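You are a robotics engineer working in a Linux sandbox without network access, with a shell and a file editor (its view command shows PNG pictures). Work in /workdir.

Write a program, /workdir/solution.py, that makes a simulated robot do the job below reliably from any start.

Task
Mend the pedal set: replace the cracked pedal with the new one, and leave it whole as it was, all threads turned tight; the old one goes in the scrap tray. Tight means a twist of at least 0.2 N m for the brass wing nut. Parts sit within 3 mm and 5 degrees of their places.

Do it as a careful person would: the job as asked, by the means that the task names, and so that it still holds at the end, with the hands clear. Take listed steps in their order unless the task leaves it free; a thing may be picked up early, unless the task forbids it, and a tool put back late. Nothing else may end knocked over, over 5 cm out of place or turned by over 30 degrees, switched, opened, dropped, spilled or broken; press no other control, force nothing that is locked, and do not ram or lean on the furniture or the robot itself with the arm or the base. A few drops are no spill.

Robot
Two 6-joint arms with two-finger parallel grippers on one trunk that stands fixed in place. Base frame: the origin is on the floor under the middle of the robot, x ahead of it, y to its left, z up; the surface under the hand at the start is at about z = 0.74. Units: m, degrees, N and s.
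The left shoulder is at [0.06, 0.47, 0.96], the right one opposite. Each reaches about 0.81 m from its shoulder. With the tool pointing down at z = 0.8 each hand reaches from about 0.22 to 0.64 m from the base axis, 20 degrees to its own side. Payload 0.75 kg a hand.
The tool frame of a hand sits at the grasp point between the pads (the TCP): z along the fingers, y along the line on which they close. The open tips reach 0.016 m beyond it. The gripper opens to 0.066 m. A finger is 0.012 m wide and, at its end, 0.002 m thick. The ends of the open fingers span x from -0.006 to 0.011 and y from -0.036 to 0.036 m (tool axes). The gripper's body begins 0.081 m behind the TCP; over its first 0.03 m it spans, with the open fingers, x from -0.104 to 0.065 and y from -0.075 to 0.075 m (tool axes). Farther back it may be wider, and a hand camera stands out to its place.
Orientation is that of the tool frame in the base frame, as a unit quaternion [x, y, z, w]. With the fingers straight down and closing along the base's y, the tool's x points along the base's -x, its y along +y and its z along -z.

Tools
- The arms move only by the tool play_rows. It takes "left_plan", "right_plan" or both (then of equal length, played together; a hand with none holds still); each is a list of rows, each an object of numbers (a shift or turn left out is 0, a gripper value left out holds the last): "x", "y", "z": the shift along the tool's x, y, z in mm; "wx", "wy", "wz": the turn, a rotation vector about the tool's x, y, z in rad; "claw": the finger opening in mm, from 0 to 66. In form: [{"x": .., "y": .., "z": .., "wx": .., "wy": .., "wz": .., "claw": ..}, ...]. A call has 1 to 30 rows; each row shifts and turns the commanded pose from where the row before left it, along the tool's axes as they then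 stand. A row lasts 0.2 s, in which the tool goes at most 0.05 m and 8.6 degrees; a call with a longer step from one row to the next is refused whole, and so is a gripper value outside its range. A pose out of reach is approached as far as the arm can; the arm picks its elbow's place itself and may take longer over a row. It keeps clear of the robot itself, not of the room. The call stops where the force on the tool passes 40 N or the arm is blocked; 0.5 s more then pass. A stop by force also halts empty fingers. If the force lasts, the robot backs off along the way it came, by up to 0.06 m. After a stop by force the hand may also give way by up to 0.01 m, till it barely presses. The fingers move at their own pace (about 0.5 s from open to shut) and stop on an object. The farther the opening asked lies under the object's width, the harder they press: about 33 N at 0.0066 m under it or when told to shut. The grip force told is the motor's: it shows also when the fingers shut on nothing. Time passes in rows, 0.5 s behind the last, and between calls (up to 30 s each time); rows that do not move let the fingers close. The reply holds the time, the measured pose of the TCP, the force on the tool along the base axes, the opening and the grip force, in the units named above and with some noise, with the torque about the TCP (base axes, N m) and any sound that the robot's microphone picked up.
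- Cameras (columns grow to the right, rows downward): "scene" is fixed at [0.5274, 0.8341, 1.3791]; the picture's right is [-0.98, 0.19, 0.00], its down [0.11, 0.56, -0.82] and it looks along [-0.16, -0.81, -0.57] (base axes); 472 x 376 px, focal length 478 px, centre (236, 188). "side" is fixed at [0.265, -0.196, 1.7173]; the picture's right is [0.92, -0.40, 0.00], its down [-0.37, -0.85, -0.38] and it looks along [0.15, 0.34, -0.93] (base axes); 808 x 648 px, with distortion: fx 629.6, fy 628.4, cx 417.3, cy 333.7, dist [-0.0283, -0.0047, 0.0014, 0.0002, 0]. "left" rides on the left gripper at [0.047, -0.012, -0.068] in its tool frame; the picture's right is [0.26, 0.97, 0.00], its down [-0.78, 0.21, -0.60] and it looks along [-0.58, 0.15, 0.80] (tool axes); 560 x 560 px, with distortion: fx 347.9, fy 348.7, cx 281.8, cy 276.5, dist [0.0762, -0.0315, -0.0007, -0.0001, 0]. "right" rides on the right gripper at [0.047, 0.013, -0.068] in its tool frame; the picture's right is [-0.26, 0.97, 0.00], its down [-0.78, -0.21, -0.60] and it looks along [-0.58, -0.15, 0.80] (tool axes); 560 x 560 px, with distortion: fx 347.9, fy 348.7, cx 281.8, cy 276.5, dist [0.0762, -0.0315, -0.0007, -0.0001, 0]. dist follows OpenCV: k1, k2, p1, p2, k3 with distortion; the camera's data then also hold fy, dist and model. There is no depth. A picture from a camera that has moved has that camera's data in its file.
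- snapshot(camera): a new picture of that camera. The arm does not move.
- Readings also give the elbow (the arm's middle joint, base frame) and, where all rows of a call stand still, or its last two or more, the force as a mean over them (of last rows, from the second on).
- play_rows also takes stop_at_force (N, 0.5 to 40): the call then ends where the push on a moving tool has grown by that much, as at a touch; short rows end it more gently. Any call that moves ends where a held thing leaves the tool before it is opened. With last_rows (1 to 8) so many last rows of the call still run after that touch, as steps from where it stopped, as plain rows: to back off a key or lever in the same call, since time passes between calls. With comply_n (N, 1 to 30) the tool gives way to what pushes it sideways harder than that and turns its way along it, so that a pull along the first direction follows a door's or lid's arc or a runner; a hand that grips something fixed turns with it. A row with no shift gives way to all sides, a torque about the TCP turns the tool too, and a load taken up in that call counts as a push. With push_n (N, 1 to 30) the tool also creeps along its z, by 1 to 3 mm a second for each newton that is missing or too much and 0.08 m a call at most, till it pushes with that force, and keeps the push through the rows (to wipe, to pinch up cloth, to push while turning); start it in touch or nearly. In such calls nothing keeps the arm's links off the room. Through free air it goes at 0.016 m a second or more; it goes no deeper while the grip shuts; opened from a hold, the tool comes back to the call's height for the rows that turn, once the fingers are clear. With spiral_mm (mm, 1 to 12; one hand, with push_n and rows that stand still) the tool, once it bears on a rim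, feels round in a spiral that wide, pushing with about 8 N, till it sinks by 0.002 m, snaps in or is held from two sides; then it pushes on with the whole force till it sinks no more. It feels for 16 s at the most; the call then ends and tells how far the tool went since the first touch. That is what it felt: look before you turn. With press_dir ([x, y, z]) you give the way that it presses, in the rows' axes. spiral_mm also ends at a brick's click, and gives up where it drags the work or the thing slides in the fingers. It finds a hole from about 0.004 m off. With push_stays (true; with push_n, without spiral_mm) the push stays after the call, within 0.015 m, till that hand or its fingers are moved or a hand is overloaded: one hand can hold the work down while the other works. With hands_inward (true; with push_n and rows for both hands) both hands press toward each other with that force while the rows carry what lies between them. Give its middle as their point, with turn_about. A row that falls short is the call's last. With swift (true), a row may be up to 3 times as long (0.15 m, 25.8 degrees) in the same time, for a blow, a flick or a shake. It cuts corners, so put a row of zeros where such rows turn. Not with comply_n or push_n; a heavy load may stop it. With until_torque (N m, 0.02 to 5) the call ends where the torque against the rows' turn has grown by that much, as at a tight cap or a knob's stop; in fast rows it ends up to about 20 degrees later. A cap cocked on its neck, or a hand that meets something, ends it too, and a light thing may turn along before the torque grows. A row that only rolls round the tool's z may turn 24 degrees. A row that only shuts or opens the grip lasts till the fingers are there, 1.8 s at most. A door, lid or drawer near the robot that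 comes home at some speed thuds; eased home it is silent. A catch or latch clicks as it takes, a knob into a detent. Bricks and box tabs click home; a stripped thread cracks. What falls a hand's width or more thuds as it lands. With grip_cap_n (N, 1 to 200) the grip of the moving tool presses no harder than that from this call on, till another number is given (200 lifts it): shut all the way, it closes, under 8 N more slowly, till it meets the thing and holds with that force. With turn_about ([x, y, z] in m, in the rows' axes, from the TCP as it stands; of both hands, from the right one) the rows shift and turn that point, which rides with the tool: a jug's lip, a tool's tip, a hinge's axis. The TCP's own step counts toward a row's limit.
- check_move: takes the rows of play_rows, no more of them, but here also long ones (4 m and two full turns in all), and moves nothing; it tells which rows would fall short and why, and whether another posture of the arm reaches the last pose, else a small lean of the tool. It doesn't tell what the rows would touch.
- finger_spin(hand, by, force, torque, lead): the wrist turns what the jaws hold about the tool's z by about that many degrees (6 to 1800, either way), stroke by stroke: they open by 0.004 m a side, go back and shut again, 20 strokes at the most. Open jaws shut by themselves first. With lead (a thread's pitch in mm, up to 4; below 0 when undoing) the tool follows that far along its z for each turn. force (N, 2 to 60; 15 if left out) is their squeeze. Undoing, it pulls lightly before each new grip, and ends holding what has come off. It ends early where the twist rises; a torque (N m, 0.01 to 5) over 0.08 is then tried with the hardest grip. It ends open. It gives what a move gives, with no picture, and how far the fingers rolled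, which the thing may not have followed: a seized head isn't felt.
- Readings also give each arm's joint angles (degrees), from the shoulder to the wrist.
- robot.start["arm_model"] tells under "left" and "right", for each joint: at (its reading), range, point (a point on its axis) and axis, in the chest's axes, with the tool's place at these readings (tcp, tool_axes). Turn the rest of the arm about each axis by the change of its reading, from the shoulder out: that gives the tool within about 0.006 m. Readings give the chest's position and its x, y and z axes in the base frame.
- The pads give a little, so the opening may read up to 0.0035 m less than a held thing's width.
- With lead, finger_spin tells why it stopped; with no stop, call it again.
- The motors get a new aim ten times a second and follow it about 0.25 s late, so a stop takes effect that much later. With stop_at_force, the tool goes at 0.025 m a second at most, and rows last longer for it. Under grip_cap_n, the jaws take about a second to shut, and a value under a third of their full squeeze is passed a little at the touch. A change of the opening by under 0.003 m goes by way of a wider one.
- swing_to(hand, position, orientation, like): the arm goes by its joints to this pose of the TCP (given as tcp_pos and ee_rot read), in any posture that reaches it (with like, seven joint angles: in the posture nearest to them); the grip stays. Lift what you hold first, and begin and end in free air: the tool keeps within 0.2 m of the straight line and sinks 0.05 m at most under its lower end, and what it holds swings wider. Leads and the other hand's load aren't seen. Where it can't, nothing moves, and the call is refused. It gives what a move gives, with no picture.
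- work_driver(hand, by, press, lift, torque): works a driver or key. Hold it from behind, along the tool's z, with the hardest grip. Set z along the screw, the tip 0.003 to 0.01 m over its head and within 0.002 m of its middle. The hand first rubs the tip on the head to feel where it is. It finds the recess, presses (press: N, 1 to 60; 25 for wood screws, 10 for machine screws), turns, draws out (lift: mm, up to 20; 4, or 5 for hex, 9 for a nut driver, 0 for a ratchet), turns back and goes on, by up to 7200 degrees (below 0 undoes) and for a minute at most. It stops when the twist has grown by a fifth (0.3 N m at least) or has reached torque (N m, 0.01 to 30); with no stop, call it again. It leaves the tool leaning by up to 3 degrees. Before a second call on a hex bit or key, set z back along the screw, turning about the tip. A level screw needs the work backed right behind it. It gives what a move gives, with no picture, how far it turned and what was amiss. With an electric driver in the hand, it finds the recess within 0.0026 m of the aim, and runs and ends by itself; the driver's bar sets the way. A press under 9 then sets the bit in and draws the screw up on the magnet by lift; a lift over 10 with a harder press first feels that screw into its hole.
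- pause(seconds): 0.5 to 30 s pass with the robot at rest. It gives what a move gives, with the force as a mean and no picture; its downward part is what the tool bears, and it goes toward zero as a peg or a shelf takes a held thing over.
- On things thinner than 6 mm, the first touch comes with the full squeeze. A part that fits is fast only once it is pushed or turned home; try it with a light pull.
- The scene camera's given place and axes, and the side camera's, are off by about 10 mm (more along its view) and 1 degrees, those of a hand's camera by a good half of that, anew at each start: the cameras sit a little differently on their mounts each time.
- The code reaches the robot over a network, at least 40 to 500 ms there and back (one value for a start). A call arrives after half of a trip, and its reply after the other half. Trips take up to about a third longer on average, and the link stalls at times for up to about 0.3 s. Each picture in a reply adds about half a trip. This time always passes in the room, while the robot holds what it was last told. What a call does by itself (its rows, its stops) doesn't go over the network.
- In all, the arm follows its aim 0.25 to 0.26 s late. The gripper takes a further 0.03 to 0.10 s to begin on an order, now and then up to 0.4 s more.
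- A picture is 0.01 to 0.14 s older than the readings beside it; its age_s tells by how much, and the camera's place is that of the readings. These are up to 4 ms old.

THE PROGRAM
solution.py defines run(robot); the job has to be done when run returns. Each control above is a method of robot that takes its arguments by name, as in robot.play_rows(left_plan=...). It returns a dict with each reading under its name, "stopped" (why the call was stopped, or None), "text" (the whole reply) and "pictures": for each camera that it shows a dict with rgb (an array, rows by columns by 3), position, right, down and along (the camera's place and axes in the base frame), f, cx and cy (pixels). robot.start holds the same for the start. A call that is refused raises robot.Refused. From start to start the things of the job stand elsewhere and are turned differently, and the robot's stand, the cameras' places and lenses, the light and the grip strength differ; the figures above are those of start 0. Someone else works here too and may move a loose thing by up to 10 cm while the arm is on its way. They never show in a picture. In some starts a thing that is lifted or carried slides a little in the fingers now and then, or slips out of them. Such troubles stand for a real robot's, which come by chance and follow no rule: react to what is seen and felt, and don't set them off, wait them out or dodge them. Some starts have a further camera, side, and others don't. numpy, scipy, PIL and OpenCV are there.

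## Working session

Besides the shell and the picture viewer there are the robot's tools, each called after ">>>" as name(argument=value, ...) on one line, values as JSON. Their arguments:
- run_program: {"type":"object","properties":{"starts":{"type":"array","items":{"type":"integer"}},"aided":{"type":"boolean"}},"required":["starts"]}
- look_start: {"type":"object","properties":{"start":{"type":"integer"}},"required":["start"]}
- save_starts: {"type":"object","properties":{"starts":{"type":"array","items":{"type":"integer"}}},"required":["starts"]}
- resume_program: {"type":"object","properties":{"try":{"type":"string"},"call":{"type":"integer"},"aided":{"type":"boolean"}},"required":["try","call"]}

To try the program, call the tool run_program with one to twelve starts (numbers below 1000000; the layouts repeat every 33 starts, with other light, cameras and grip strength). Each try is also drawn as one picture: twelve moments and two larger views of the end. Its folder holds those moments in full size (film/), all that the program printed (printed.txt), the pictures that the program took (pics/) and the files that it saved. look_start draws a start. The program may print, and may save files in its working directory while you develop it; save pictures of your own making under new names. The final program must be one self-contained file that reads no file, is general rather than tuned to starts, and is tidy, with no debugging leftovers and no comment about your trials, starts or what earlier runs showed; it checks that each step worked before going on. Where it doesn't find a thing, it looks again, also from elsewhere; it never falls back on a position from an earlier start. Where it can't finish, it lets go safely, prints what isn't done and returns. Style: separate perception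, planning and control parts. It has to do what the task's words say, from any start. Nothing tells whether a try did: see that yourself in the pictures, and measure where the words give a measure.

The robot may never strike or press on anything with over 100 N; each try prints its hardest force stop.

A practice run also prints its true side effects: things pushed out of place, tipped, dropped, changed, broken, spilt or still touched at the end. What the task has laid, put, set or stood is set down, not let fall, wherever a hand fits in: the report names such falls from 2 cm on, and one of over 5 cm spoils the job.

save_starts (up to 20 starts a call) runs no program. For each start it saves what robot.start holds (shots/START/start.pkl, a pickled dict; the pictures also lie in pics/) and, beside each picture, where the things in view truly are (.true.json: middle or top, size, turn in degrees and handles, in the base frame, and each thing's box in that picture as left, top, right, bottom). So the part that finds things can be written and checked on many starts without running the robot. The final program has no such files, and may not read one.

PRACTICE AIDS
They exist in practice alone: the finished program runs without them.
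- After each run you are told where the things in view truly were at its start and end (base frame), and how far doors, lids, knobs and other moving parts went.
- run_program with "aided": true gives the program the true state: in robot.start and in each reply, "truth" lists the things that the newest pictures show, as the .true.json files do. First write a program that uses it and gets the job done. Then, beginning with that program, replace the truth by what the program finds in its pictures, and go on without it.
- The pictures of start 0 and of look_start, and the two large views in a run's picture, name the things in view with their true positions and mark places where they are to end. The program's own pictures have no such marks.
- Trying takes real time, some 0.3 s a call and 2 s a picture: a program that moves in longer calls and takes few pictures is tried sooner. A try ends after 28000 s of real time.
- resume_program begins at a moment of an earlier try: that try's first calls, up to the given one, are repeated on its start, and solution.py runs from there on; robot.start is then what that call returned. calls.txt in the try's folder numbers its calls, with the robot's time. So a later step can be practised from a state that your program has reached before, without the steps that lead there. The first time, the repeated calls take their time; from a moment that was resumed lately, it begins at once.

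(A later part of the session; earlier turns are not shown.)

```bash
cd /workdir && cat src/d_finding.py src/e_hand_eye.py src/g_scene.py
```

```text
# ======================================================================================
# Perception: finding things on the bench and in the hand
# ======================================================================================

# The stretch of bench in front of the robot: least and greatest x and y.
ZONE = np.array([[0.255, -0.46], [0.66, 0.50]])
# How far a view's pose may be off (m, rad) with the joints' offsets known, and without.
STEADY, SHAKY = (0.0003, 0.0012), (0.006, 0.03)
HALF_TURN = level(0, 0, 0, np.pi)


def plane_grid(low, high, cell, z):
    xs, ys = (np.arange(a, b, cell) for a, b in zip(low, high))
    return np.stack(np.meshgrid(xs, ys, [z], indexing="ij"), -1)[:, :, 0]


def bench_likeness(view):
    """For each pixel: 1 where the grey-blue bench shows, -1 where a thing does, 0 if unseen."""
    log = np.log(view.image + 10)
    warmth, light = log[..., 0] - log[..., 2], log.mean(2)
    uv = view.project(plane_grid(*ZONE, 0.006, BENCH).reshape(-1, 3))
    uv = uv[(sample(view.free, uv) > 0.9) & (abs(sample(light, uv) - 4.75) < 0.8)]
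    if len(uv) < 20:
        return np.zeros_like(view.free)
    warmths, lights = sample(warmth, uv), sample(light, uv)
    bench = warmths < np.percentile(warmths, 12) + 0.06
    warmth, light = warmth - np.median(warmths[bench]), light - np.median(lights[bench])
    likeness = np.minimum.reduce([(0.15 - warmth) / 0.05, (0.42 - light) / 0.08,
                                  (light + 1.0) / 0.15])
    return (np.clip(likeness, -1, 1) * view.free).astype(np.float32)


def seen_from_above(view, image, grid):
    ahead = apply(inv(view.pose), grid)[..., 2] > 0.03
    return sample(image, view.project(grid)) * ahead


def fill_hulls(mask, hulls, value=1):
    """Fill the convex hull of each set of (row, column) places."""
    for points in hulls:
        hull = cv2.convexHull(np.round(points[:, ::-1] * 16).astype(np.int32))
        cv2.fillConvexPoly(mask, hull, value, cv2.LINE_8, 4)
    return mask


def silhouette_matches(view, likeness, shape, guess, radius, yaws, count):
    """Poses near the guess in which the shape covers things and has bench all round it."""
    corners = shape.corners
    extent = np.linalg.norm(corners[..., :2], axis=2).max()
    cell = float(np.clip(extent / 50, 0.001, 0.003))
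    height = guess[2, 3] + corners[..., 2].max() * 0.45
    half = int((extent + corners[..., 2].max()) / cell) + 6
    steps = np.ceil(np.broadcast_to(radius, 2) / cell).astype(int)
    low = guess[:2, 3] - (steps + half) * cell
    grid = plane_grid(low, guess[:2, 3] + (steps + half + 0.5) * cell, cell, height)
    picture, eye = seen_from_above(view, likeness, grid).astype(np.float32), view.pose[:3, 3]
    scores = []
    for yaw in yaws:
        points = apply(level(*guess[:3, 3], yaw), corners) - eye
        points = eye[:2] + points[..., :2] * (height - eye[2]) / np.minimum(points[..., 2:], -0.01)
        inside = fill_hulls(np.zeros((2 * half + 1,) * 2, np.uint8),
                            (points - guess[:2, 3]) / cell + half)
        ring = cv2.dilate(inside, np.ones((9, 9), np.uint8)) - inside
        kernel = (ring / max(ring.sum(), 1) - inside / max(inside.sum(), 1)) / 2
        scores.append(cv2.matchTemplate(picture, kernel.astype(np.float32), cv2.TM_CCORR))
    scores = np.array(scores)
    offsets = (np.moveaxis(np.indices(scores.shape[1:]), 0, -1) - steps) * cell
    scores -= 0.03 * np.linalg.norm(offsets / radius, axis=2)
    matches = []
    for _ in range(count):
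        k, i, j = np.unravel_index(scores.argmax(), scores.shape)
        if scores[k, i, j] < 0.15:
            break
        matches.append(level(*(guess[:2, 3] + offsets[i, j]), guess[2, 3], yaws[k]))
        near = np.linalg.norm(offsets - offsets[i, j], axis=2) < extent / 2
        scores[(abs(wrap(yaws - yaws[k])) < rad(35))[:, None, None] & near] = -1
    return matches


def track(views, shape, guess, reaches=(12, 8, 5, 3, 2), jitter=STEADY, leeway=0.01):
    """The pose of an upright thing that is within a few millimetres of the guess."""
    def standing(x):
        return guess @ level(x[0], x[1], 0, x[2])

    fit = refine(views, shape, lambda x, view: inv(view.pose) @ standing(x), np.zeros(3),
                 [leeway, leeway, leeway * 20], reaches, jitter=jitter)
    return standing(fit.x), fit


def agreement(view, likeness, shape, placing):
    """How well the shape covers things and has bench round it, and how much of it is in sight."""
    corners = apply(placing, shape.corners)
    corners = corners[corners[..., 2].min(1) > 0.02]
    border = 140
    hulls = np.clip(view.pixels(corners)[..., ::-1], -2000, 2000) + border
    likeness = np.pad(likeness, border)
    inside = fill_hulls(np.zeros(likeness.shape, np.uint8), hulls)
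    width = int(np.clip(0.008 * view.focal[0] / norm(placing[:3, 3]), 4, 20))
    ring = cv2.dilate(inside, np.ones((2 * width + 1,) * 2, np.uint8)) - inside
    inside, ring = likeness[inside > 0], likeness[ring > 0]
    known = np.count_nonzero(inside)
    score = ring.sum() / max(np.count_nonzero(ring), 1) - inside.sum() / max(known, 1)
    return score / 2, known / max(len(inside), 1)


class Sighting(NamedTuple):
    pose: np.ndarray      # the thing's frame in the base frame
    placing: np.ndarray   # the same in camera axes
    whole: float          # how much of it is in sight


def find(view, kind, guess=None, radius=0.13, turn=np.pi, jitter=STEADY):
    """Where a thing stands on the bench, near the guess if there is one, or None."""
    if guess is None:
        guess, radius = level(*ZONE.mean(0), BENCH, 0), (ZONE[1] - ZONE[0]) / 2
    likeness = bench_likeness(view)
    turn = min(turn, kind.period / 2)
    yaws = yaw_of(guess) + np.arange(-turn, turn, rad(4))
    poses = silhouette_matches(view, likeness, kind.shape, guess, radius, yaws, 4)
    best, found = 0.0, None
    for pose in poses:
        yaws = yaw_of(pose) + rad(np.arange(-6, 6.1, 1.5))
        for pose in silhouette_matches(view, likeness, kind.shape, pose, 0.025, yaws, 1):
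            pose, fit = track([view], kind.shape, pose, jitter=jitter)
            score, whole = agreement(view, likeness, kind.shape, fit.placings[0])
            merit = score + 0.5 * fit.share + 0.2 * whole
            if DEBUG > 2: print('   cand %.2f whole %.2f share %.2f n %d' % (score, whole, fit.share, fit.count), pose[:2, 3] * 1e3, '%.0f' % np.degrees(yaw_of(pose)))
            sure = score > 0.55 and fit.share > max(0.4, 1.2 - score) and fit.count >= 35
            if sure and merit > best:
                best, found = merit, Sighting(pose, fit.placings[0], whole)
    return found


def right_way_round(views, housing):
    """The housing's pose, or that turned by half, whichever has the pedals where they show."""
    maps = [bench_likeness(view) for view in views]
    return max((housing, housing @ HALF_TURN), key=lambda pose: sum(
        agreement(view, likeness, HOUSING.shape, inv(view.pose) @ pose)[0]
        for view, likeness in zip(views, maps)))


def tarnished_slot(views, housing):
    """The slot whose pedal has lost its shine: that is the cracked one."""
    def shine(slot):
        pad = [[slot + np.sign(slot) * 0.012, y, PEDAL_SEAT + 0.0064] for y in (-0.12, -0.135)]
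        values = [0.0]
        for view in views:
            uv = view.project(apply(housing, pad))
            eye = apply(inv(housing), view.pose[:3, 3])
            if sample(view.free, uv).min() > 0.9 and not HOUSING.shape.hidden(np.array(pad), eye).any():
                values.append(sample(view.image[..., 0], uv).mean())
        return max(values) or np.inf

    return min(SLOTS, key=shine)


def find_held(view, kind, expected):
    """The frame of a held thing in tool axes, and the fit; it may have slid between the pads."""
    def fit_from(x, z, pitch, spin):
        start = twist(np.array([x, 0, z, 0, rad(pitch), 0])) @ expected @ level(0, 0, 0, rad(spin))

        def held(v):
            return twist(np.r_[v[:5], 0]) @ start @ level(0, 0, 0, v[5])

        fit = refine([view], kind.shape, lambda v, view: inv(view.mount) @ held(v), np.zeros(6),
                     [0.004, 0.0004, 0.004, 0.015, 0.06, 0.2 if kind is NUT else 0.015],
                     (10, 6, 4, 2.5, 2), jitter=(1e-6, 1e-6))
        return held(fit.x), fit

    def best(fits):
        return max(fits, key=lambda found: found[1].count)

    spins = (0, -22, 22) if kind is NUT else (0,)
    return best(fit_from(0, 0, 0, spin) for spin in spins)


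def hide_held(view, kind, held):
    for corners in apply(inv(view.mount) @ held, kind.shape.corners):
        view.hide(cv2.convexHull(view.pixels(corners).astype(np.float32))[:, 0], 6)


class BenchMap:
    """Which cells of the zone are known to hold nothing but the things of the job."""

    CELL = 0.004

    def __init__(self):
        self.grid = plane_grid(*ZONE, self.CELL, BENCH)
        self.bare = np.zeros(self.grid.shape[:2], bool)

    def footprint(self, things):
        mask = np.zeros(self.bare.shape, np.uint8)
        for shape, pose in things:
            fill_hulls(mask, (apply(pose, shape.corners)[..., :2] - ZONE[0]) / self.CELL)
        return mask

    def note(self, view):
        self.bare |= seen_from_above(view, bench_likeness(view), self.grid) > 0.5

    def claim(self, shape, pose):
        """Take it that there is bench under a thing and closely round it."""
        self.bare |= cv2.dilate(self.footprint([(shape, pose)]), np.ones((11, 11), np.uint8)) > 0

    def distance_from(self, things):
        return cv2.distanceTransform(1 - self.footprint(things), cv2.DIST_L2, 5) * self.CELL

    def room(self, things, edge=True):
        """How far each cell is from the things, from all else, and from the zone's edge."""
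        _, labels, stats, _ = cv2.connectedComponentsWithStats((~self.bare).astype(np.uint8))
        stain = stats[:, cv2.CC_STAT_AREA] * self.CELL ** 2 < 0.0005
        free = (self.bare | stain[labels]) & (self.footprint(things) == 0)
        free = np.pad(free, 1, constant_values=not edge).astype(np.uint8)
        return cv2.distanceTransform(free, cv2.DIST_L2, 5)[1:-1, 1:-1] * self.CELL


# ======================================================================================
# Perception: finding the cameras on the hands, and the joints' true zero
# ======================================================================================


def find_mount(hand, views, width):
    """Where the hand's camera truly sits (camera to tool), from the open fingers' outline."""
    meant, shape = camera_mount(hand), finger_shape(width)
    for view in views:
        view.clear()
    points, _, normal, _ = shape.outline(views[0], inv(meant))
    steps = np.arange(-0.02, 0.0201, 0.001)
    moves = np.stack(np.meshgrid(steps, steps, steps[::2]), -1).reshape(-1, 3)
    uv = views[0].pixels(apply(inv(meant), points)[None] - moves[:, None])
    bright = np.mean([np.log(view.image.max(2) + 8) for view in views], 0)
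    bright = cv2.GaussianBlur(bright, (0, 0), 2.5)
    inside = sample(views[0].free, uv)
    step = np.clip(sample(bright, uv + 5 * normal) - sample(bright, uv - 5 * normal), -0.3, 0.6)
    score = (step * inside).sum(1) / np.maximum(inside.sum(1), 60)

    def mount(x):
        return meant @ twist(x)

    fit = refine(views, shape, lambda x, view: inv(mount(x)),
                 np.r_[moves[score.argmax()], 0, 0, 0], [0.007] * 3 + [0.007] * 3,
                 mean=np.zeros(6), jitter=(1e-6, 1e-6))
    return mount(fit.x), fit


def hide_fingers(view, mount, width):
    for side in (-1, 1):
        _, far, near = finger_edges(width, side)
        t = np.linspace(0, 1, 12)[:, None]
        far = view.pixels(apply(inv(mount), far[0] + 1.1 * t * (far[1] - far[0])))
        near = view.pixels(apply(inv(mount), near[0] + 1.5 * t * (near[1] - near[0])))
        border = [[2500 * side, near[-1, 1]], [2500 * side, 3000], [far[-1, 0], 3000]]
        view.hide(np.vstack([far[::-1], near, border]))


# How far each joint may be from its reading; the first one only turns the arm's whole world.
OFFSET_SPREAD = rad([0.01, 0.4, 0.5, 1.5, 1.5, 2.5])


def find_offsets(chain, mount, views, kind, guess):
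    """The joints' offsets from their readings, from views of one thing on the bench, or None."""
    def standing(x):
        return level(x[6], x[7], BENCH, x[8])

    def place(x, view):
        return inv(chain.forward(view.joints + x[:6]) @ mount) @ standing(x)

    def misfit(x):
        return np.concatenate([x[:6] / OFFSET_SPREAD]
                              + [untwist(inv(seen.placing) @ place(x, view))
                                 / np.repeat([0.002, 0.012], 3) for view, seen in sightings])

    sightings = [(view, find(view, kind, guess, 0.06, rad(16), SHAKY)) for view in views]
    sightings = [(view, seen) for view, seen in sightings if seen]
    if len(sightings) < 4:
        return None
    mean = np.r_[np.zeros(6), guess[:2, 3], yaw_of(guess)]
    start = least_squares(misfit, mean, loss="soft_l1", x_scale=0.01).x
    fit = refine(views, kind.shape, place, start, np.r_[OFFSET_SPREAD, 1, 1, 1],
                 (10, 7, 5, 3, 2), mean=mean)
    if DEBUG: print('  offsets', len(sightings), np.degrees(start[:6]), np.degrees(fit.x[:6]), np.degrees(fit.spread[:6]), np.array(fit.shares))
    return (fit.x[:6], standing(fit.x)) if min(fit.shares) > 0.6 else None


# ======================================================================================
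# Perception: what is known of the scene
# ======================================================================================

KINDS = {"housing": HOUSING, "tray": TRAY, "cover": COVER, "bar": BAR, "left nut": NUT,
         "right nut": NUT, "old pedal": PEDAL, "new pedal": PEDAL}


class Scene:
    """Where the things lie, and which parts are in the housing."""

    def __init__(self):
        self.bench = BenchMap()
        self.poses = {}
        self.seated = {"left nut", "right nut", "cover", "bar", "old pedal"}
        self.slot = SLOTS[-1]

    def seat(self, name):
        """The place of a part in the housing's frame."""
        if KINDS[name] is PEDAL:
            return shift(self.slot, 0, PEDAL_SEAT)
        return {"left nut": shift(-STUD_X, PIVOT_Y, COVER_TOP),
                "right nut": shift(STUD_X, PIVOT_Y, COVER_TOP),
                "cover": shift(0, 0, RIM_TOP), "bar": shift(0, PIVOT_Y, BAR_SEAT)}[name]

    def place(self, name):
        return self.poses["housing"] @ self.seat(name)

    def pose(self, name):
        return self.place(name) if name in self.seated else self.poses[name]

    def kind(self, name):
        if name != "housing":
            return KINDS[name]
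        empty = None if self.seated & {"old pedal", "new pedal"} else self.slot
        return replace(HOUSING, shape=housing_shape("cover" in self.seated, "bar" in self.seated,
                                                    empty))

    def things(self, *but):
        return [(self.kind(name).shape, pose) for name, pose in self.poses.items()
                if name not in but]
```

```bash
cd /workdir && cat src/h_planning.py src/m_arm.py
```

```text
# ======================================================================================
# Planning: viewpoints, grips, places and routes
# ======================================================================================

HOVER = 0.055
CLEAR_HEIGHT = BENCH + HANDLE_TOP + 0.02
EASY_REACH = 0.47


def hand_points(width):
    """Points on the fingers, the camera and the gripper's body, in tool axes."""
    fingers = [(x, side * (width / 2 + out), z) for side in (-1, 1)
               for z, out, ends in ((FINGER_TIP, 0.001, (-0.005, 0.008)),
                                    (0.0, 0.009, (-0.009, 0.011)),
                                    (-0.03, 0.022, (-0.02, 0.018)),
                                    (-0.06, 0.035, (-0.03, 0.025))) for x in ends]
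    camera = list(product((0.03, 0.07), (-0.035, 0.0, 0.035), [-0.055]))
    body = list(product(np.linspace(-0.104, 0.065, 6), np.linspace(-0.075, 0.075, 5), [-0.081]))
    return np.array(fingers + camera + body)


def gap_to(points, things):
    """The least distance from the points to the solids of the things."""
    least = np.inf
    for shape, pose in things:
        low, high = np.array(shape.solids).transpose(1, 0, 2)
        p = apply(inv(pose), points)[:, None]
        outside = np.maximum(np.maximum(low - p, p - high), 0)
        least = min(least, np.linalg.norm(outside, axis=2).min())
    return least


def overhang(T):
    """How far the hand reaches over the back of the zone, where an instruction card leans."""
    points = apply(T, hand_points(OPEN))
    return max(0.0, (points[:, 0] - 0.62 - 0.36 * (points[:, 2] - BENCH)).max())


def viewpoints(arm, target, distances, pitches, leans):
    """Tool poses in free air from which the camera has the target above the fingertips."""
    for yaw, distance, pitch, lean in product(range(-180, 180, 20), distances, pitches, leans):
        R = downward([0, 0, 0], rad(yaw), rad(pitch))[:3, :3] @ rotation([rad(lean), 0, 0])
        T = frame(R, target - R @ apply(arm.mount, distance * unit([0, -0.2, 1])))
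        if (arm.chain.stretch(T) < -0.012 and T[0, 3] > 0.2 and not overhang(T)
                and apply(T, hand_points(OPEN))[:, 2].min() > CLEAR_HEIGHT):
            yield T


def overviews(arm, points, distance):
    """Viewpoints that show the points well, the best first, each from another side."""
    def cost(T):
        uv = arm.lens.pixels(apply(inv(T @ arm.mount), points))
        sight = points.mean(0) - apply(T, arm.mount[:3, 3])
        turn = norm(rotvec(T[:3, :3].T @ now[:3, :3]))
        return (-4 * sample(arm.lens.free, uv).mean() + unit(sight)[2] + 2 * norm(sight)
                + 0.15 * turn)

    now, given = arm.pose, []
    choices = viewpoints(arm, points.mean(0), (distance, 1.25 * distance), (-12, 0, 12, 24, 34),
                         (-15, 0, 15))
    for T in sorted(choices, key=cost):
        if all(abs(wrap(yaw_of(T) - yaw)) > rad(50) for yaw in given) and arm.margin(T) > 0.01:
            given.append(yaw_of(T))
            yield T


def calibration_views(arm, target, count=6):
    """The viewpoints that tell most about the joints' offsets, in a handy order."""
    def knowledge(T):
        _, J = arm.chain.forward(arm.solve(T), True)
        turn = J[3:]
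        move = J[:3] + np.cross(turn.T, target - T[:3, 3]).T
        J = np.c_[np.r_[move, turn], np.eye(6)[:, [0, 1, 5]]] / np.repeat([0.0006, 0.003], 3)[:, None]
        return J.T @ J

    choices = list(viewpoints(arm, target, (0.24, 0.3), (0, 14, 26), (-16, 0, 16)))
    choices = [T for T in choices[::max(1, len(choices) // 90)] if arm.margin(T) > 0.012]
    gains = [knowledge(T) for T in choices]
    known, picked = np.diag(np.r_[OFFSET_SPREAD, 1, 1, 1] ** -2.0), []
    while gains and len(picked) < count:
        k = int(np.argmax([np.linalg.slogdet(known + gain)[1] for gain in gains]))
        known = known + gains.pop(k)
        picked.append(choices.pop(k))
    picked.sort(key=lambda T: arm.solve(T)[5])
    return picked if arm.joints[5] < 0 else picked[::-1]


def grips(kind, pitches=(0,), leans=(0,), alongs=(0.0,), flip_cost=0.0):
    """Ways to hold a thing, each with its cost: the tool's pose in the thing's frame."""
    pads = shift(z=FINGER_TIP - 0.004)
    lowest = apply(kind.grip, hand_points(kind.opening))[:, 2].min()
    for flip, pitch, lean, along in product((0, 1), pitches, leans, alongs):
        turn = rotation([0, 0, flip * np.pi]) @ rotation([0, rad(pitch), 0])
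        grip = kind.grip @ shift(along) @ pads @ frame(turn @ rotation([rad(lean), 0, 0])) @ inv(pads)
        sunk = lowest - apply(grip, hand_points(kind.opening))[:, 2].min()
        yield (flip * flip_cost + (abs(pitch) + 3 * abs(lean)) / 15 + abs(along) / 0.05,
               raised(grip, max(0.0, sunk - 0.0005)))


def grip_works(arm, kind, T, things, clearance=0.004):
    return (max(arm.chain.stretch(T), arm.chain.stretch(raised(T, HOVER))) < -0.005
            and gap_to(apply(T, hand_points(kind.opening)), things) > clearance
            and arm.margin(T) > 0.005)


def choose_grip(arm, kind, choices, stations, clearance=0.004):
    """The cheapest grip that works at each station (a pose, the things round it), with its cost."""
    best = (np.inf, None)
    for cost, grip in sorted(choices, key=lambda choice: choice[0]):
        if cost < best[0] and all(grip_works(arm, kind, pose @ grip, things, clearance)
                                  for pose, things in stations):
            rolls = np.array([arm.solve(pose @ grip)[5] for pose, _ in stations])
            cost += (0.3 * abs(np.diff(rolls)).sum() + 0.05 * abs(rolls[0] - arm.joints[5])
                     + 60 * max(overhang(pose @ grip) for pose, _ in stations))
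            best = min(best, (cost, grip), key=lambda choice: choice[0])
    return best


def places(bench, arm, kind, things, source, yaws):
    """Poses on the bench with room for a thing and in easy reach, the best first."""
    room, found = bench.room(things), []
    half = int(np.linalg.norm(kind.shape.corners[..., :2], axis=2).max() / bench.CELL) + 2
    for yaw in yaws:
        turned = level(0, 0, 0, yaw)
        mask = fill_hulls(np.zeros((2 * half + 1,) * 2, np.uint8),
                          apply(turned, kind.shape.corners)[..., :2] / bench.CELL + half)
        gap = cv2.erode(room, mask, borderValue=0)[::2, ::2]
        spots, gap = bench.grid[::2, ::2][gap > 0.011], gap[gap > 0.011]
        reach = np.linalg.norm((spots + apply(turned, kind.grip[:3, 3]) - arm.chain.shoulder)[:, :2],
                               axis=1)
        cost = (3 * np.maximum(reach - EASY_REACH, 0) + 8 * np.maximum(0.025 - gap, 0)
                + np.linalg.norm(spots[:, :2] - source[:2, 3], axis=1)
                + 0.02 * abs(wrap(yaw - yaw_of(source))))
        found += [(c, *spot, yaw) for c, spot in zip(cost, spots)]
    found = np.array(sorted(found)).reshape(-1, 5)[:, 1:]
    while len(found):
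        yield level(*found[0])
        found = found[abs(found - found[0]).max(1) > 0.01]


def routes(start, goal):
    """Ways to slide a thing over the bench, as lists of poses close together."""
    move, turn = (goal - start)[:2, 3], wrap(yaw_of(goal) - yaw_of(start))
    t = np.linspace(0, 1, int(max(norm(move) / 0.02, abs(turn) / rad(4))) + 3)
    paces = (t, np.sin(t * np.pi / 2), 1 - np.cos(t * np.pi / 2))
    for k, (x, y, yaw) in enumerate(product(paces, repeat=3)):
        yield [level(*(start[:2, 3] + move * [a, b]), BENCH, yaw_of(start) + turn * c)
               for a, b, c in zip(x, y, yaw)]


def tightness(bench, room, shape, route):
    """The least room that a thing has along a route, less that which it lacks at its ends."""
    gaps = [room[bench.footprint([(shape, pose)]) > 0].min(initial=1.0) for pose in route]
    return float(np.mean(np.maximum(0.025 - np.array(gaps), 0) ** 2)), min(gaps)


def best_route(bench, shape, start, goal, things):
    """The route with most room, and the least gap along it."""
    room = bench.room(things, edge=False)
    route = min(routes(start, goal), key=lambda route: tightness(bench, room, shape, route)[0])
    return route, tightness(bench, room, shape, route)[1]


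def work_pose(tray):
    """Where the housing is in easy reach of both hands, with room for a pedal beside the tray."""
    tray_edge = apply(tray, TRAY.shape.corners)[..., 1].max()
    return level(0.355, float(np.clip(tray_edge + 0.225, 0.025, 0.095)), BENCH, -np.pi / 2)


def plan_slide(bench, arms, pose, things):
    """Hand, grip and route that slide a far pedal nearer to the right shoulder, or None."""
    def distance(T):
        return norm((apply(T, PEDAL.grip[:3, 3]) - arms["right"].chain.shoulder)[:2])

    room, plans = bench.room(things, edge=False), []
    least = min(0.012, tightness(bench, room, PEDAL.shape, [pose])[1])
    steps = np.arange(-0.12, 0.121, 0.02)
    goals = [shift(x, y) @ pose @ level(0, 0, 0, rad(turn))
             for x, y, turn in product(steps, steps, (0, -20, 20))]
    goals = [(max(distance(T), 0.53) + 0.1 * norm(untwist(inv(pose) @ T) * [1, 1, 0, 0, 0, 0.2]), T)
             for T in goals if distance(T) < distance(pose) - 0.015]
    goals = [(cost, next(routes(pose, T))) for cost, T in sorted(goals, key=lambda goal: goal[0])]
    goals = [goal for goal in goals if tightness(bench, room, PEDAL.shape, goal[1])[1] >= least]
    choices = sorted(grips(PEDAL, range(-40, 41, 10), (0, -12, 12), (-0.085, -0.065, 0, 0.025, 0.05)),
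                     key=lambda choice: choice[0])
    for hand, arm in arms.items():
        usable = (choice for choice in choices if grip_works(arm, PEDAL, pose @ choice[1], things))
        for grip_cost, grip in islice(usable, 12):
            for cost, route in goals:
                if (all(grip_works(arm, PEDAL, T @ grip, things) for T in route[::-3])
                        and abs(arm.solve(route[-1] @ grip) - arm.solve(pose @ grip))[5] < 2):
                    plans.append((cost + 0.004 * grip_cost, hand, grip, route))
                    break
    return min(plans, key=lambda plan: plan[0])[1:] if plans else None


# ======================================================================================
# Control: one arm
# ======================================================================================

ROW_KEYS = ("x", "y", "z", "wx", "wy", "wz")


class Stuck(Exception):
    """The job cannot go on."""


class Arm:
    """Knows where its tool truly is, and allows for the sag and friction of its soft joints."""

    def __init__(self, robot, hand):
        self.robot, self.hand = robot, hand
        chest = frame(np.array(robot.start["chest axes"]).T, robot.start["chest position"])
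        self.chain = Chain(robot.start["arm_model"][hand], chest)
        self.offsets = np.zeros(6)
        self.mount = camera_mount(hand)
        self.slack = np.zeros(6)        # the joints' aims beyond their sag, within friction's play
        self.strain = np.zeros(6)       # and beyond that, where the tool is held back
        self.picture_shifts = []
        self.lens = None
        self.take(robot.start)

    def take(self, reply):
        def told(name):
            return reply[f"{self.hand}_{name}"]

        self.read = frame(Rotation.from_quat(told("ee_rot")).as_matrix(), told("tcp_pos"))
        self.joints = self.chain.inverse(self.read, rad(told("joint angles"))[Chain.JOINTS])
        self.width = told("gripper_width")
        self.force, self.torque = np.array(told("force")), np.array(told("wrist_torque"))
        self.stopped = reply.get("stopped")
        if self.stopped:
            self.slack[:] = self.strain[:] = 0

    @property
    def pose(self):
        return self.chain.forward(self.joints + self.offsets)

    def play(self, rows, **options):
        self.take(self.robot.play_rows(**{self.hand + "_plan": rows}, **options))

    def claw(self, width, **options):
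        self.play([{"claw": 1000 * width}], **options)

    def look(self):
        view = View(self.robot.snapshot(camera=self.hand)["pictures"][self.hand])
        told = view.pose @ inv(camera_mount(self.hand))
        self.picture_shifts.append(told[:3, 3] - self.read[:3, 3])
        told[:3, 3] -= np.median(self.picture_shifts, 0)
        view.joints = self.chain.inverse(told, self.joints)
        view.width = self.width
        return self.settle(view)

    def settle(self, view):
        """Give the view the camera's pose as best known, and leave the fingers out of it."""
        view.tool = self.chain.forward(view.joints + self.offsets)
        view.mount, view.pose = self.mount, view.tool @ self.mount
        view.clear()
        hide_fingers(view, self.mount, view.width)
        return view

    def solve(self, T):
        """The joint readings at which the tool truly is at T."""
        seed = self.joints + self.offsets
        turned = self.chain.forward(seed)
        z = T[:3, 2]
        lean = rotation(np.cross(turned[:3, 2], z) / max(0.5, np.sqrt((1 + turned[:3, 2] @ z) / 2)))
        q = self.chain.inverse(frame(lean @ turned[:3, :3], T[:3, 3]), seed)
        q = self.chain.inverse(T, self.chain.roll_to(q, T)) - self.offsets
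        q[5] = wrap(q[5])
        return q

    def margin(self, T):
        """How far the pose is from being out of reach; 0.01 m counts as much as 5 degrees."""
        if self.chain.stretch(T) > 0:
            return -self.chain.stretch(T)
        q = self.solve(T)
        room = np.minimum(q - self.chain.limits[:, 0], self.chain.limits[:, 1] - q).min()
        return min(-self.chain.stretch(T), room * 0.01 / rad(5))

    def path(self, T, step, joints=None):
        """Joint readings along the straight way to T; the last joint turns evenly."""
        joints = self.joints if joints is None else joints
        q, way = joints + self.offsets, []
        start, T = self.chain.forward(q), self.chain.within_reach(T)
        goal = self.solve(T)
        swing = np.arccos(np.clip(start[:3, 2] @ T[:3, 2], -1, 1))
        roll = goal[5] - joints[5]
        turn = np.hypot(abs(roll) + abs(goal[0] - joints[0]), swing)
        count = int(max(norm(T[:3, 3] - start[:3, 3]) / step, turn / rad(6.5))) + 1
        for t in np.arange(1, count) / count:
            now = self.chain.forward(q)
            z = unit(start[:3, 2] + t * (T[:3, 2] - start[:3, 2]))
            there = frame(rotation(np.cross(now[:3, 2], z)) @ now[:3, :3],
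                          start[:3, 3] + t * (T[:3, 3] - start[:3, 3]))
            q = self.chain.inverse(self.chain.within_reach(there), q)
            q[5] = joints[5] + self.offsets[5] + t * roll
            way.append(q - self.offsets)
        return way + [goal]

    def lag(self, q):
        """How far the joints' aims lie from their readings at rest: middle and half range."""
        arm = norm((apply(self.chain.forward(q), [0, 0, -0.15]) - self.chain.shoulder)[:2])
        return (rad([0, -2.3 * arm, -0.55, 0, 0, 0]),
                rad([0.27, 1.5 * arm, 0.43, 0.18, 0.13, 0.4]))

    def follow(self, way, lead=1.0, **options):
        """Play a list of joint readings; `lead` is the share of the friction's play taken up."""
        while way and not self.play_part(way[:24], lead, options):
            way = way[24:]

    def play_part(self, way, lead, options):
        q, before, slack = self.joints, self.joints, self.slack.copy()
        aims = [q + self.lag(q)[0] + slack]
        for goal in way:
            sag, band = self.lag(goal)
            push = np.clip((goal - q) / rad(0.12), -1, 1)
            slack = np.clip(slack + lead * (push * band - abs(push) * slack), -band, band)
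            q = goal
            aims.append(q + sag + slack)
        if self.play_aims(np.array(aims) + self.strain, options):
            return True
        ahead, moved = slack + q - self.joints, self.joints - before
        seen = np.clip(ahead, -band, band)
        sure = 0.7 * np.clip((abs(moved) - rad(0.15)) / rad(0.3), 0, 1)
        self.slack = seen + sure * (np.where(slack * moved > 0, np.sign(moved) * band, seen) - seen)
        self.strain += ahead - self.slack
        return False

    def play_aims(self, aims, options):
        """Move the joints' aims from the first of the list through the rest; True if stopped."""
        poses, rows = [self.chain.forward(q) for q in aims], []
        for last, aim in zip(poses, poses[1:]):
            move = untwist(inv(last) @ aim)
            parts = int(max(norm(move[:3]) / 0.049, norm(move[3:]) / rad(8.4))) + 1
            for k in range(parts):
                part = untwist(inv(blend(last, aim, k / parts)) @ blend(last, aim, (k + 1) / parts))
                rows.append(dict(zip(ROW_KEYS, map(float, np.r_[1000 * part[:3], part[3:]]))))
        for k in range(0, len(rows), 30):
            self.play(rows[k:k + 30], **options)
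            if self.stopped:
                return True
        return False

    def relax(self):
        """Take back what the aims have run ahead since the strain was last set to zero."""
        rest = self.joints + self.lag(self.joints)[0]
        self.play_aims(np.linspace(rest + self.slack + self.strain, rest, 4), {})
        self.slack[:] = self.strain[:] = 0

    def miss(self, T):
        error = untwist(inv(self.pose) @ T)
        return max(norm(error[:3]), 0.06 * norm(error[3:]))

    def go(self, T, within=None, step=0.03, **options):
        """Go straight to T, and with `within` correct until the tool is that near."""
        self.follow(self.path(T, step), **options)
        for _ in range(4 if within else 0):
            if self.stopped or self.miss(T) < within:
                break
            self.follow(self.path(T, step), lead=0.7, **options)

    def go_by(self, poses, step=0.03, **options):
        way = [self.joints]
        for T in poses:
            way += self.path(T, step, way[-1])
        self.follow(way[1:], **options)

    def travel(self, T, height=CLEAR_HEIGHT + FINGER_TIP, step=0.04):
        """Go to T; where it is not straight above or below, no lower than `height` on the way."""
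        now = self.pose
        if norm((T - now)[:2, 3]) < 0.012 and norm(rotvec(now[:3, :3].T @ T[:3, :3])) < rad(6):
            return self.go(T, step=step)
        first = [raised(now, height - now[2, 3])] if now[2, 3] < height - 0.003 else []
        last = [raised(T, height - T[2, 3])] if T[2, 3] < height - 0.003 else []
        self.go_by(first + last + [T], step)

    def roll(self, angle, **options):
        """Turn the last joint alone, about the tool's z."""
        count = int(abs(angle) / rad(22)) + 1
        self.play([{"wz": angle / count}] * count, **options)
        self.slack[5] = self.lag(self.joints)[1][5] * np.sign(angle) * self.chain.roll_sense
```

```bash
cd /workdir && cat src/n_skills.py src/o_fitting.py src/p_threads.py src/r_job.py
```

```text
# ======================================================================================
# Control: looking, taking and laying down
# ======================================================================================

CARRY_HEIGHT = BENCH + STUD_TOP + 0.012


class Retry(Exception):
    """A step went wrong in a way that a new look and a new try may mend."""


class Hands:
    """Both arms, and what they can do with any of the things."""

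    def __init__(self, robot):
        self.scene = Scene()
        self.arms = {hand: Arm(robot, hand) for hand in ("left", "right")}
        self.calibrated = set()
        for hand, arm in self.arms.items():
            view = View(robot.start["pictures"][hand])
            view.joints, view.width = arm.joints, arm.width
            arm.mount = find_mount(hand, [view], arm.width)[0]
            arm.lens = arm.settle(view)

    def park(self, arm):
        T = downward([0.3, arm.chain.shoulder[1], 1.0])
        if norm((T - arm.pose)[:3, 3]) > 0.03:
            arm.travel(T, BENCH + 0.19)

    def use(self, hand):
        """The arm, with the other one out of its way."""
        self.park(self.arms["left" if hand == "right" else "right"])
        return self.arms[hand]

    def look(self, arm, T=None):
        if T is not None:
            arm.travel(T)
        view = arm.look()
        if arm.hand in self.calibrated:
            self.scene.bench.note(view)
        return view

    def seek(self, arm, name):
        """Find a thing on the bench: where it was, or else anywhere in the zone."""
        kind, guess = self.scene.kind(name), self.scene.poses.get(name)
        jitter = STEADY if arm.hand in self.calibrated else SHAKY
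        turn = rad(80) if guess is not None and name in ("housing", "cover") else np.pi
        if guess is None and (seen := find(arm.lens, kind, jitter=SHAKY)):
            guess = seen.pose
        patch = np.array(list(product((-0.13, 0.13), (-0.13, 0.0, 0.13), [0.0])))
        stations = sorted((np.array([0.45, y, BENCH]) for y in (-0.26, -0.03, 0.2)),
                          key=lambda p: abs(p[1] - (arm.chain.shoulder[1] / 2 if guess is None
                                                    else guess[1, 3])))
        aimed = guess is not None
        for _ in range(7):
            if not aimed and not stations:
                break
            points = (apply(guess, kind.shape.corners).reshape(-1, 3) if aimed
                      else stations.pop(0) + patch)
            distance = 0.17 if kind is NUT and aimed else 0.29
            seen = None
            for T in islice(overviews(arm, points, distance), 2):
                seen = find(self.look(arm, T), kind, guess, 0.13 if aimed else 0.25, turn, jitter)
                if seen:
                    break
            if DEBUG: print(' seek', name, aimed, seen and (seen.pose[:2, 3] * 1e3, '%.1f' % np.degrees(yaw_of(seen.pose)), '%.2f' % seen.whole))
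            if seen and (seen.whole > 0.85 or aimed and norm((seen.pose - guess)[:2, 3]) < 0.02):
                self.scene.poses[name] = seen.pose
                self.scene.bench.claim(kind.shape, seen.pose)
                return seen.pose
            aimed, guess = seen is not None, seen.pose if seen else guess
        raise Stuck(f"the {name} is not to be found")

    def calibrate(self, arm, name):
        """Learn the camera's mount and the joints' offsets from views all round a thing."""
        kind = self.scene.kind(name)
        for _ in range(3):
            guess = self.seek(arm, name)
            views = [self.look(arm, T) for T in calibration_views(arm, apply(guess, [0, 0, 0.04]))]
            if len(views) < 4:
                break
            arm.mount = find_mount(arm.hand, views, arm.width)[0]
            result = find_offsets(arm.chain, arm.mount, [arm.settle(v) for v in views], kind, guess)
            if result:
                arm.offsets, self.scene.poses[name] = result
                self.calibrated.add(arm.hand)
                for view in views:
                    self.scene.bench.note(arm.settle(view))
                return views
        raise Stuck(f"the {arm.hand} hand's camera gives no steady view of the {name}")

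    def recheck(self, arm, name):
        """Look from close by whether a thing is where it was, and note its exact place."""
        name = "housing" if name in self.scene.seated else name
        kind, guess, view = self.scene.kind(name), self.scene.poses[name], self.look(arm)
        if name == "housing":
            pose, fit = track([view], kind.shape, guess, (20, 12, 8, 5, 3, 2))
            if DEBUG: print('  track share %.2f n %d' % (fit.share, fit.count), fit.x * 1e3, fit.spread * 1e3)
            pose = pose if fit.share > 0.6 and fit.count > 30 else None
        else:
            seen = find(view, kind, guess, 0.02, rad(12))
            pose = seen.pose if seen else None
            if DEBUG and seen: print('  recheck', name, untwist(inv(guess) @ pose)[[0, 1, 5]] * 1e3)
        if pose is None:
            hover = arm.pose
            pose = self.seek(arm, name)
            if norm(untwist(inv(guess) @ pose) * [1, 1, 1, 0.1, 0.1, 0.1]) > 0.006:
                raise Retry(f"the {name} was not where it had been")
            arm.travel(hover)
        self.scene.poses[name] = pose

    def reach_round(self, arm, name, grip):
        """Bring the open fingers round a thing."""
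        arm.travel(raised(self.scene.pose(name) @ grip, HOVER))
        arm.claw(KINDS[name].opening)
        self.recheck(arm, name)
        T = self.scene.pose(name) @ grip
        arm.go(raised(T, 0.022), within=0.0012)
        arm.go(T, within=0.001, step=0.006)
        if DEBUG: print('  reach', name, untwist(inv(T) @ arm.pose) * 1e3)

    def grasp(self, arm, name, grip):
        """Shut the fingers on a thing; gives its frame in tool axes."""
        self.reach_round(arm, name, grip)
        arm.claw(0)
        arm.strain[:] = 0
        if DEBUG: print('  width', arm.width)
        if abs(arm.width - KINDS[name].width) > 0.003:
            self.let_go(arm, name)
            raise Retry(f"the fingers did not get the {name}")
        held = inv(arm.pose) @ self.scene.pose(name)
        wanted = inv(grip)
        return shift(held[0, 3] - wanted[0, 3], 0, held[2, 3] - wanted[2, 3]) @ wanted

    def let_go(self, arm, name):
        arm.claw(KINDS[name].opening)
        arm.go(raised(arm.pose, HOVER), step=0.02)

    def lift(self, arm, name, held):
        """Lift what is held straight up, until it is above all else."""
        now = arm.pose
        arm.go(raised(now, CARRY_HEIGHT - (now @ held)[2, 3]), step=0.01)
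        self.scene.poses.pop(name, None)
        self.scene.seated.discard(name)
        return self.in_hand(arm, name, held)

    def in_hand(self, arm, name, held):
        """The frame of the held thing in tool axes as it is now."""
        kind = KINDS[name]
        if abs(arm.width - kind.width) > 0.003:
            raise Stuck(f"the {name} slipped out")
        now, fit = find_held(self.look(arm), kind, held)
        if DEBUG: print('  held', name, 'share %.2f n %d' % (fit.share, fit.count), fit.x * 1e3, fit.spread * 1e3)
        return now

    def carry(self, arm, held, pose):
        """Bring the held thing to a pose, high enough on the way."""
        arm.travel(pose @ inv(held), CARRY_HEIGHT + (pose @ inv(held))[2, 3] - pose[2, 3], 0.025)

    def lay(self, arm, name, held, pose):
        self.carry(arm, held, raised(pose, 0.03))
        T = pose @ inv(self.in_hand(arm, name, held))
        arm.go(raised(T, 0.008), within=0.0015, step=0.01)
        arm.go(raised(T, -0.0005), step=0.003)
        if DEBUG: print('  lay', name, untwist(inv(T) @ arm.pose) * 1e3, arm.force)
        self.scene.poses[name] = pose
        self.let_go(arm, name)

    def slide(self, arm, name, grip, route):
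        """Slide a thing over the bench along a route that begins where it lies."""
        held = self.grasp(arm, name, grip)
        off = inv(route[0]) @ self.scene.poses[name]
        way = [pose @ blend(off, np.eye(4), k / len(route)) @ inv(held)
               for k, pose in enumerate(route[1:], 2)]
        for k in range(0, len(way), 3):
            arm.go_by(way[k:k + 3], step=0.012)
            if DEBUG: print('   slide', untwist(inv(way[k:k + 3][-1]) @ arm.pose) * 1e3, arm.force, np.degrees(arm.strain))
        arm.go(way[-1], within=0.003, step=0.006)
        if DEBUG: print('  slid', name, untwist(inv(way[-1]) @ arm.pose) * 1e3, arm.force, arm.width)
        arm.relax()
        there = arm.pose @ held
        self.scene.poses[name] = level(*there[:2, 3], BENCH, yaw_of(there))
        self.let_go(arm, name)


# ======================================================================================
# Control: fitting parts into the housing
# ======================================================================================

# For each kind of part: the narrow places on its way down, each as the height over the bench at
# which it may catch and that at which it is through; and the points of its underside that may.
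OVER_STUD = ((STUD_TOP, STUD_TOP - 0.003),)
GATES = {PEDAL: (((RIM_TOP, 0.053), (0.0435, 0.037)), [[0, -0.06, 0], [0, 0.06, 0]]),
         BAR: (OVER_STUD, [[-STUD_X, 0, 0], [STUD_X, 0, 0]]),
         COVER: (OVER_STUD, [[-STUD_X, PIVOT_Y, 0], [STUD_X, PIVOT_Y, 0]]),
         NUT: (OVER_STUD, [[0, 0, 0]])}
SEARCH = np.vstack([np.zeros((2, 2)), circle(0.0012, 6)[[0, 3, 1, 4, 2, 5]]])


def at_height(pose, height):
    return raised(pose, BENCH + height - pose[2, 3])


def height_of(arm, held):
    return (arm.pose @ held)[2, 3] - BENCH


def aim(hands, arm, name, held):
    """With the part over its place, see both anew; gives the part's frame in tool axes."""
    kind, scene = KINDS[name], hands.scene
    view = hands.look(arm)
    held, fit = find_held(view, kind, held)
    if DEBUG: print('  aim held share %.2f n %d' % (fit.share, fit.count), fit.x * 1e3)
    if kind is not COVER:
        hide_held(view, kind, held)
        pose, fit = track([view], scene.kind("housing").shape, scene.poses["housing"], (8, 5, 3, 2))
        if DEBUG: print('  aim track share %.2f n %d' % (fit.share, fit.count), fit.x * 1e3, fit.spread * 1e3)
        if fit.share > 0.6 and fit.count > 30:
            scene.poses["housing"] = pose
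    return held


def peck(arm, held, goal, catch, through):
    """Lower the part at the goal, and where it catches rub it lightly round; True if it went."""
    arm.go(at_height(goal, catch + 0.003) @ inv(held), within=0.0007, step=0.004)
    if DEBUG: print('   above', untwist(inv(at_height(goal, catch)) @ arm.pose @ held) * 1e3)
    arm.strain[:] = 0
    arm.go(at_height(goal, through - 0.002) @ inv(held), step=0.002)
    for radius in (0.0015, 0.0025):
        if DEBUG: print('     at', untwist(inv(at_height(goal, catch)) @ arm.pose @ held) * 1e3, arm.force)
        if height_of(arm, held) < through:
            return True
        level_now = at_height(goal, height_of(arm, held) - 0.001)
        arm.go_by([shift(*step) @ level_now @ inv(held) for step in [*circle(radius, 8), (0, 0)]])
    if DEBUG: print('     at', untwist(inv(at_height(goal, catch)) @ arm.pose @ held) * 1e3, arm.force)
    if height_of(arm, held) < through:
        return True
    arm.relax()
    return False


def lower_home(arm, held, height):
    """Lower a part that is in its guides to that height, or as far as it goes easily."""
    for _ in range(8):
        left, before = height_of(arm, held) - height, arm.pose
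        if left < 0.001:
            break
        step = min(left + 0.0015, 0.01)
        arm.go(raised(before, -step), step=0.003)
        if DEBUG: print('   down %.1f' % (1e3 * (height_of(arm, held) - height)), arm.force)
        if before[2, 3] - arm.pose[2, 3] < max(0.0005, step - 0.005):
            break


def insert(hands, arm, name, held, turn=np.eye(4), short=0.0):
    """Bring a held part into its place, or to `short` above it; gives its frame in tool axes."""
    scene, (gates, points) = hands.scene, GATES[KINDS[name]]
    over = gates[0][0] + 0.016
    hands.carry(arm, held, at_height(scene.place(name) @ turn, over))
    for _ in range(4):
        held = aim(hands, arm, name, held)
        seat = raised(scene.place(name) @ turn, short)
        if all(any(peck(arm, held, shift(*offset) @ seat, *gate) for offset in SEARCH)
               for gate in gates):
            lower_home(arm, held, seat[2, 3] - BENCH)
            held = hands.in_hand(arm, name, held)
            off = apply(arm.pose @ held, points) - apply(seat, points)
            if DEBUG: print('   home', off.ravel() * 1e3)
            if abs(off).max() < 0.004:
                return held
        arm.go(raised(arm.pose, over - height_of(arm, held)), step=0.005)
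    raise Stuck(f"the {name} does not go in")


# ======================================================================================
# Control: the wing nuts
# ======================================================================================

PITCH = 0.001


def nut_grip(arm, pose, sense):
    """The grip on a nut that leaves the wrist room for half a turn; sense 1 screws on."""
    return min((NUT.grip, NUT.grip @ HALF_TURN), key=lambda grip: abs(
        arm.solve(pose @ grip)[5] + sense * arm.chain.roll_sense * np.pi / 2))


def unscrew(hands, arm, name):
    """Turn a nut off its stud by half turns; gives its frame in tool axes."""
    grip = nut_grip(arm, hands.scene.pose(name), -1)
    hands.reach_round(arm, name, grip)
    start = hands.scene.pose(name) @ grip
    for stroke in range(1, 25):
        arm.claw(0)
        if abs(arm.width - NUT.width) > 0.003:
            hands.let_go(arm, name)
            raise Retry(f"the fingers did not get the {name}")
        before = arm.pose
        arm.roll(-np.pi)
        start[:2, 3] = (before + arm.pose)[:2, 3] / 2
        if DEBUG > 1: print('   stroke', stroke, arm.width, apply(inv(hands.scene.pose(name)), [before[:3, 3], arm.pose[:3, 3]]).ravel() * 1e3)
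        if stroke >= 15 and stroke % 3 == 0:
            low = arm.pose
            arm.go(raised(low, 0.008), step=0.004)
            if DEBUG: print('  pull', stroke, (arm.pose - low)[:3, 3] * 1e3, arm.force)
            if arm.pose[2, 3] - low[2, 3] > 0.005:
                return inv(NUT.grip)
            arm.go(low, step=0.004)
        arm.claw(NUT.opening)
        arm.roll(np.pi)
        T = raised(start, min(stroke, 14) * PITCH / 2)
        if arm.miss(T) > 0.0012:
            arm.go(T, within=0.001)
    hands.let_go(arm, name)
    raise Retry(f"the {name} does not come off")


# ======================================================================================
# The job
# ======================================================================================

SQUARE_YAWS = rad([0, 90, 180, -90])


class Job:
    def __init__(self, robot):
        self.hands = Hands(robot)
        self.scene = self.hands.scene
        self.home = self.work = None
        self.spots = {}

    def attempt(self, step, *arguments):
        for _ in range(5):
            try:
                return step(*arguments)
            except Retry as trouble:
                reason = str(trouble)
                print(f"again: {reason}")
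        raise Stuck(reason)

    def nearer_arm(self, point):
        arms = self.hands.arms
        return self.hands.use(min(arms, key=lambda hand: norm(point - arms[hand].chain.shoulder)))

    def survey(self):
        hands, scene = self.hands, self.scene
        views = hands.calibrate(hands.use("left"), "housing")
        self.home = scene.poses["housing"] = right_way_round(views, scene.poses["housing"])
        scene.bench.claim(HOUSING.shape, self.home)
        scene.slot = tarnished_slot(views, self.home)
        right = hands.use("right")
        hands.calibrate(right, "tray")
        hands.seek(right, "new pedal")
        self.work = work_pose(scene.poses["tray"])

    def move_housing(self, goal):
        """Slide the closed housing by the cover's handle."""
        hands, scene = self.hands, self.scene
        start = scene.poses["housing"]
        route, gap = best_route(scene.bench, HOUSING.shape, start, goal, scene.things("housing"))
        stations = [(pose, []) for pose in (start, route[len(route) // 2], goal)]
        for hand in ("left", "right"):
            arm = hands.arms[hand]
            _, grip = choose_grip(arm, HOUSING, grips(HOUSING, (0, -10, 10, -20, 20), (0, -8, 8)),
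                                  stations)
            if grip is not None:
                if DEBUG: print(' route gap', gap, len(route))
                hands.slide(hands.use(hand), "housing", grip, route)
                there = hands.seek(arm, "housing")
                if norm((there - goal)[:2, 3]) > 0.012 or abs(yaw_of(inv(goal) @ there)) > rad(5):
                    raise Retry("the housing has not got to its place")
                return
        raise Stuck("the housing is out of reach")

    def pedal_grip(self, pose, others, clearance):
        """The grip by which the right hand can bring a pedal from the bench into its slot."""
        return choose_grip(self.hands.arms["right"], PEDAL, grips(PEDAL, flip_cost=3),
                           [(pose, others), (self.work @ self.scene.seat("new pedal"), [])],
                           clearance)[1]

    def plan_lift(self, name, later):
        """Grip and place for lifting a pedal to where it is easy to take `later`, or None."""
        arm, scene = self.hands.arms["right"], self.scene
        pose, others = scene.poses[name], scene.things(name)
        choices = [choice for choice in grips(PEDAL, range(-30, 31, 10))
                   if grip_works(arm, PEDAL, pose @ choice[1], others)]
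        goals = places(scene.bench, arm, PEDAL, later, pose, rad([-90, 90, -80, 100, -100, 80]))
        for goal in islice(goals, 200 if choices else 0):
            _, grip = choose_grip(arm, PEDAL, choices, [(pose, others), (goal, others)])
            if grip is not None and self.pedal_grip(goal, later, 0.011) is not None:
                return grip, goal
        return None

    def fetch_pedal(self, name, route):
        """Bring a pedal into the right hand's easy reach, and out of the housing's route."""
        hands, scene = self.hands, self.scene
        swept = [(scene.kind("housing").shape, pose) for pose in route]
        for _ in range(5):
            pose, later = scene.poses[name], scene.things(name) + swept
            room = scene.bench.distance_from(swept)[scene.bench.footprint([(PEDAL.shape, pose)]) > 0]
            if room.min(initial=1) > 0.007 and self.pedal_grip(pose, later, 0.004) is not None:
                return
            if plan := self.plan_lift(name, later):
                arm, (grip, goal) = hands.use("right"), plan
                if DEBUG: print(' stage to', goal[:2, 3], np.degrees(yaw_of(goal)), untwist(inv(PEDAL.grip) @ grip))
                hands.lay(arm, name, hands.lift(arm, name, hands.grasp(arm, name, grip)), goal)
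            else:
                self.draw_nearer(name)
            hands.seek(hands.use("right"), name)
        raise Stuck(f"the {name} cannot be brought within reach")

    def draw_nearer(self, name):
        """Slide a pedal that lies too far for lifting, by whichever end a hand can reach."""
        hands, scene = self.hands, self.scene
        pose, others = scene.poses[name], scene.things(name)
        plan = plan_slide(scene.bench, hands.arms, pose, others)
        if plan is None:
            raise Stuck(f"the {name} is out of reach")
        hand, grip, route = plan
        if DEBUG: print(' draw', hand, untwist(inv(PEDAL.grip) @ grip), route[-1][:2, 3], np.degrees(yaw_of(route[-1])))
        hands.slide(hands.use(hand), name, grip, route)

    def arrange(self):
        """Bring the housing and the new pedal to where the hands work best."""
        scene = self.scene
        plan = (scene.bench, HOUSING.shape, scene.poses["housing"], self.work)
        route, gap = best_route(*plan, scene.things("housing", "new pedal"))
        if best_route(*plan, scene.things("housing"))[1] < min(gap, 0.015):
            self.attempt(self.fetch_pedal, "new pedal", route)
        self.attempt(self.move_housing, self.work)
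        self.hands.calibrate(self.hands.use("right"), "housing")
        self.attempt(self.fetch_pedal, "new pedal", [self.scene.poses["housing"]])

    def choose_spots(self):
        """Choose where on the bench the parts wait."""
        hands, scene = self.hands, self.scene
        left = hands.use("left")
        patch = np.array(list(product((0.28, 0.45, 0.6), (0.12, 0.24, 0.36), [BENCH])))
        for T in islice(overviews(left, patch, 0.3), 2):
            hands.look(left, T)
        hands.seek(left, "housing")
        things = scene.things()
        for name, hand in (("cover", "left"), ("bar", "left"), ("left nut", "left"),
                           ("right nut", "right")):
            arm, kind = hands.arms[hand], KINDS[name]
            source = scene.pose(name)
            for spot in islice(places(scene.bench, arm, kind, things, source, SQUARE_YAWS), 300):
                stations = [(source, []), (spot, things)]
                _, grip = choose_grip(arm, kind, grips(kind), stations)
                if grip is not None:
                    break
            else:
                raise Stuck(f"there is no room for the {name}")
            if DEBUG: print(' spot', name, spot[:2, 3], np.degrees(yaw_of(spot)))
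            self.spots[name] = (hand, grip, spot)
            things = things + [(kind.shape, spot)]

    def take_off(self, name):
        hands = self.hands
        hand, grip, spot = self.spots[name]
        arm = hands.use(hand)
        if KINDS[name] is NUT:
            held = unscrew(hands, arm, name)
            if not np.allclose(grip, NUT.grip):
                spot = spot @ HALF_TURN
        else:
            held = hands.grasp(arm, name, grip)
        hands.lay(arm, name, hands.lift(arm, name, held), spot)

    def scrap_pedal(self):
        hands, scene, name = self.hands, self.scene, "old pedal"
        arm = hands.use("right")
        tray = raised(hands.seek(arm, "tray"), TRAY_FLOOR)
        hands.seek(arm, "housing")
        plans = []
        for yaw in (np.pi / 2, -np.pi / 2):
            goal = tray @ level(0, 0, 0, yaw) @ shift(-0.0065, 0.03)
            stations = [(scene.pose(name), []), (goal, scene.things("tray"))]
            plans.append((*choose_grip(arm, PEDAL, grips(PEDAL, (0, -10, 10, -20, 20), flip_cost=1),
                                       stations), goal))
        _, grip, goal = min(plans, key=lambda plan: plan[0])
        if grip is None:
            raise Stuck("the tray is out of reach")
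        hands.lay(arm, name, hands.lift(arm, name, hands.grasp(arm, name, grip)), goal)
```

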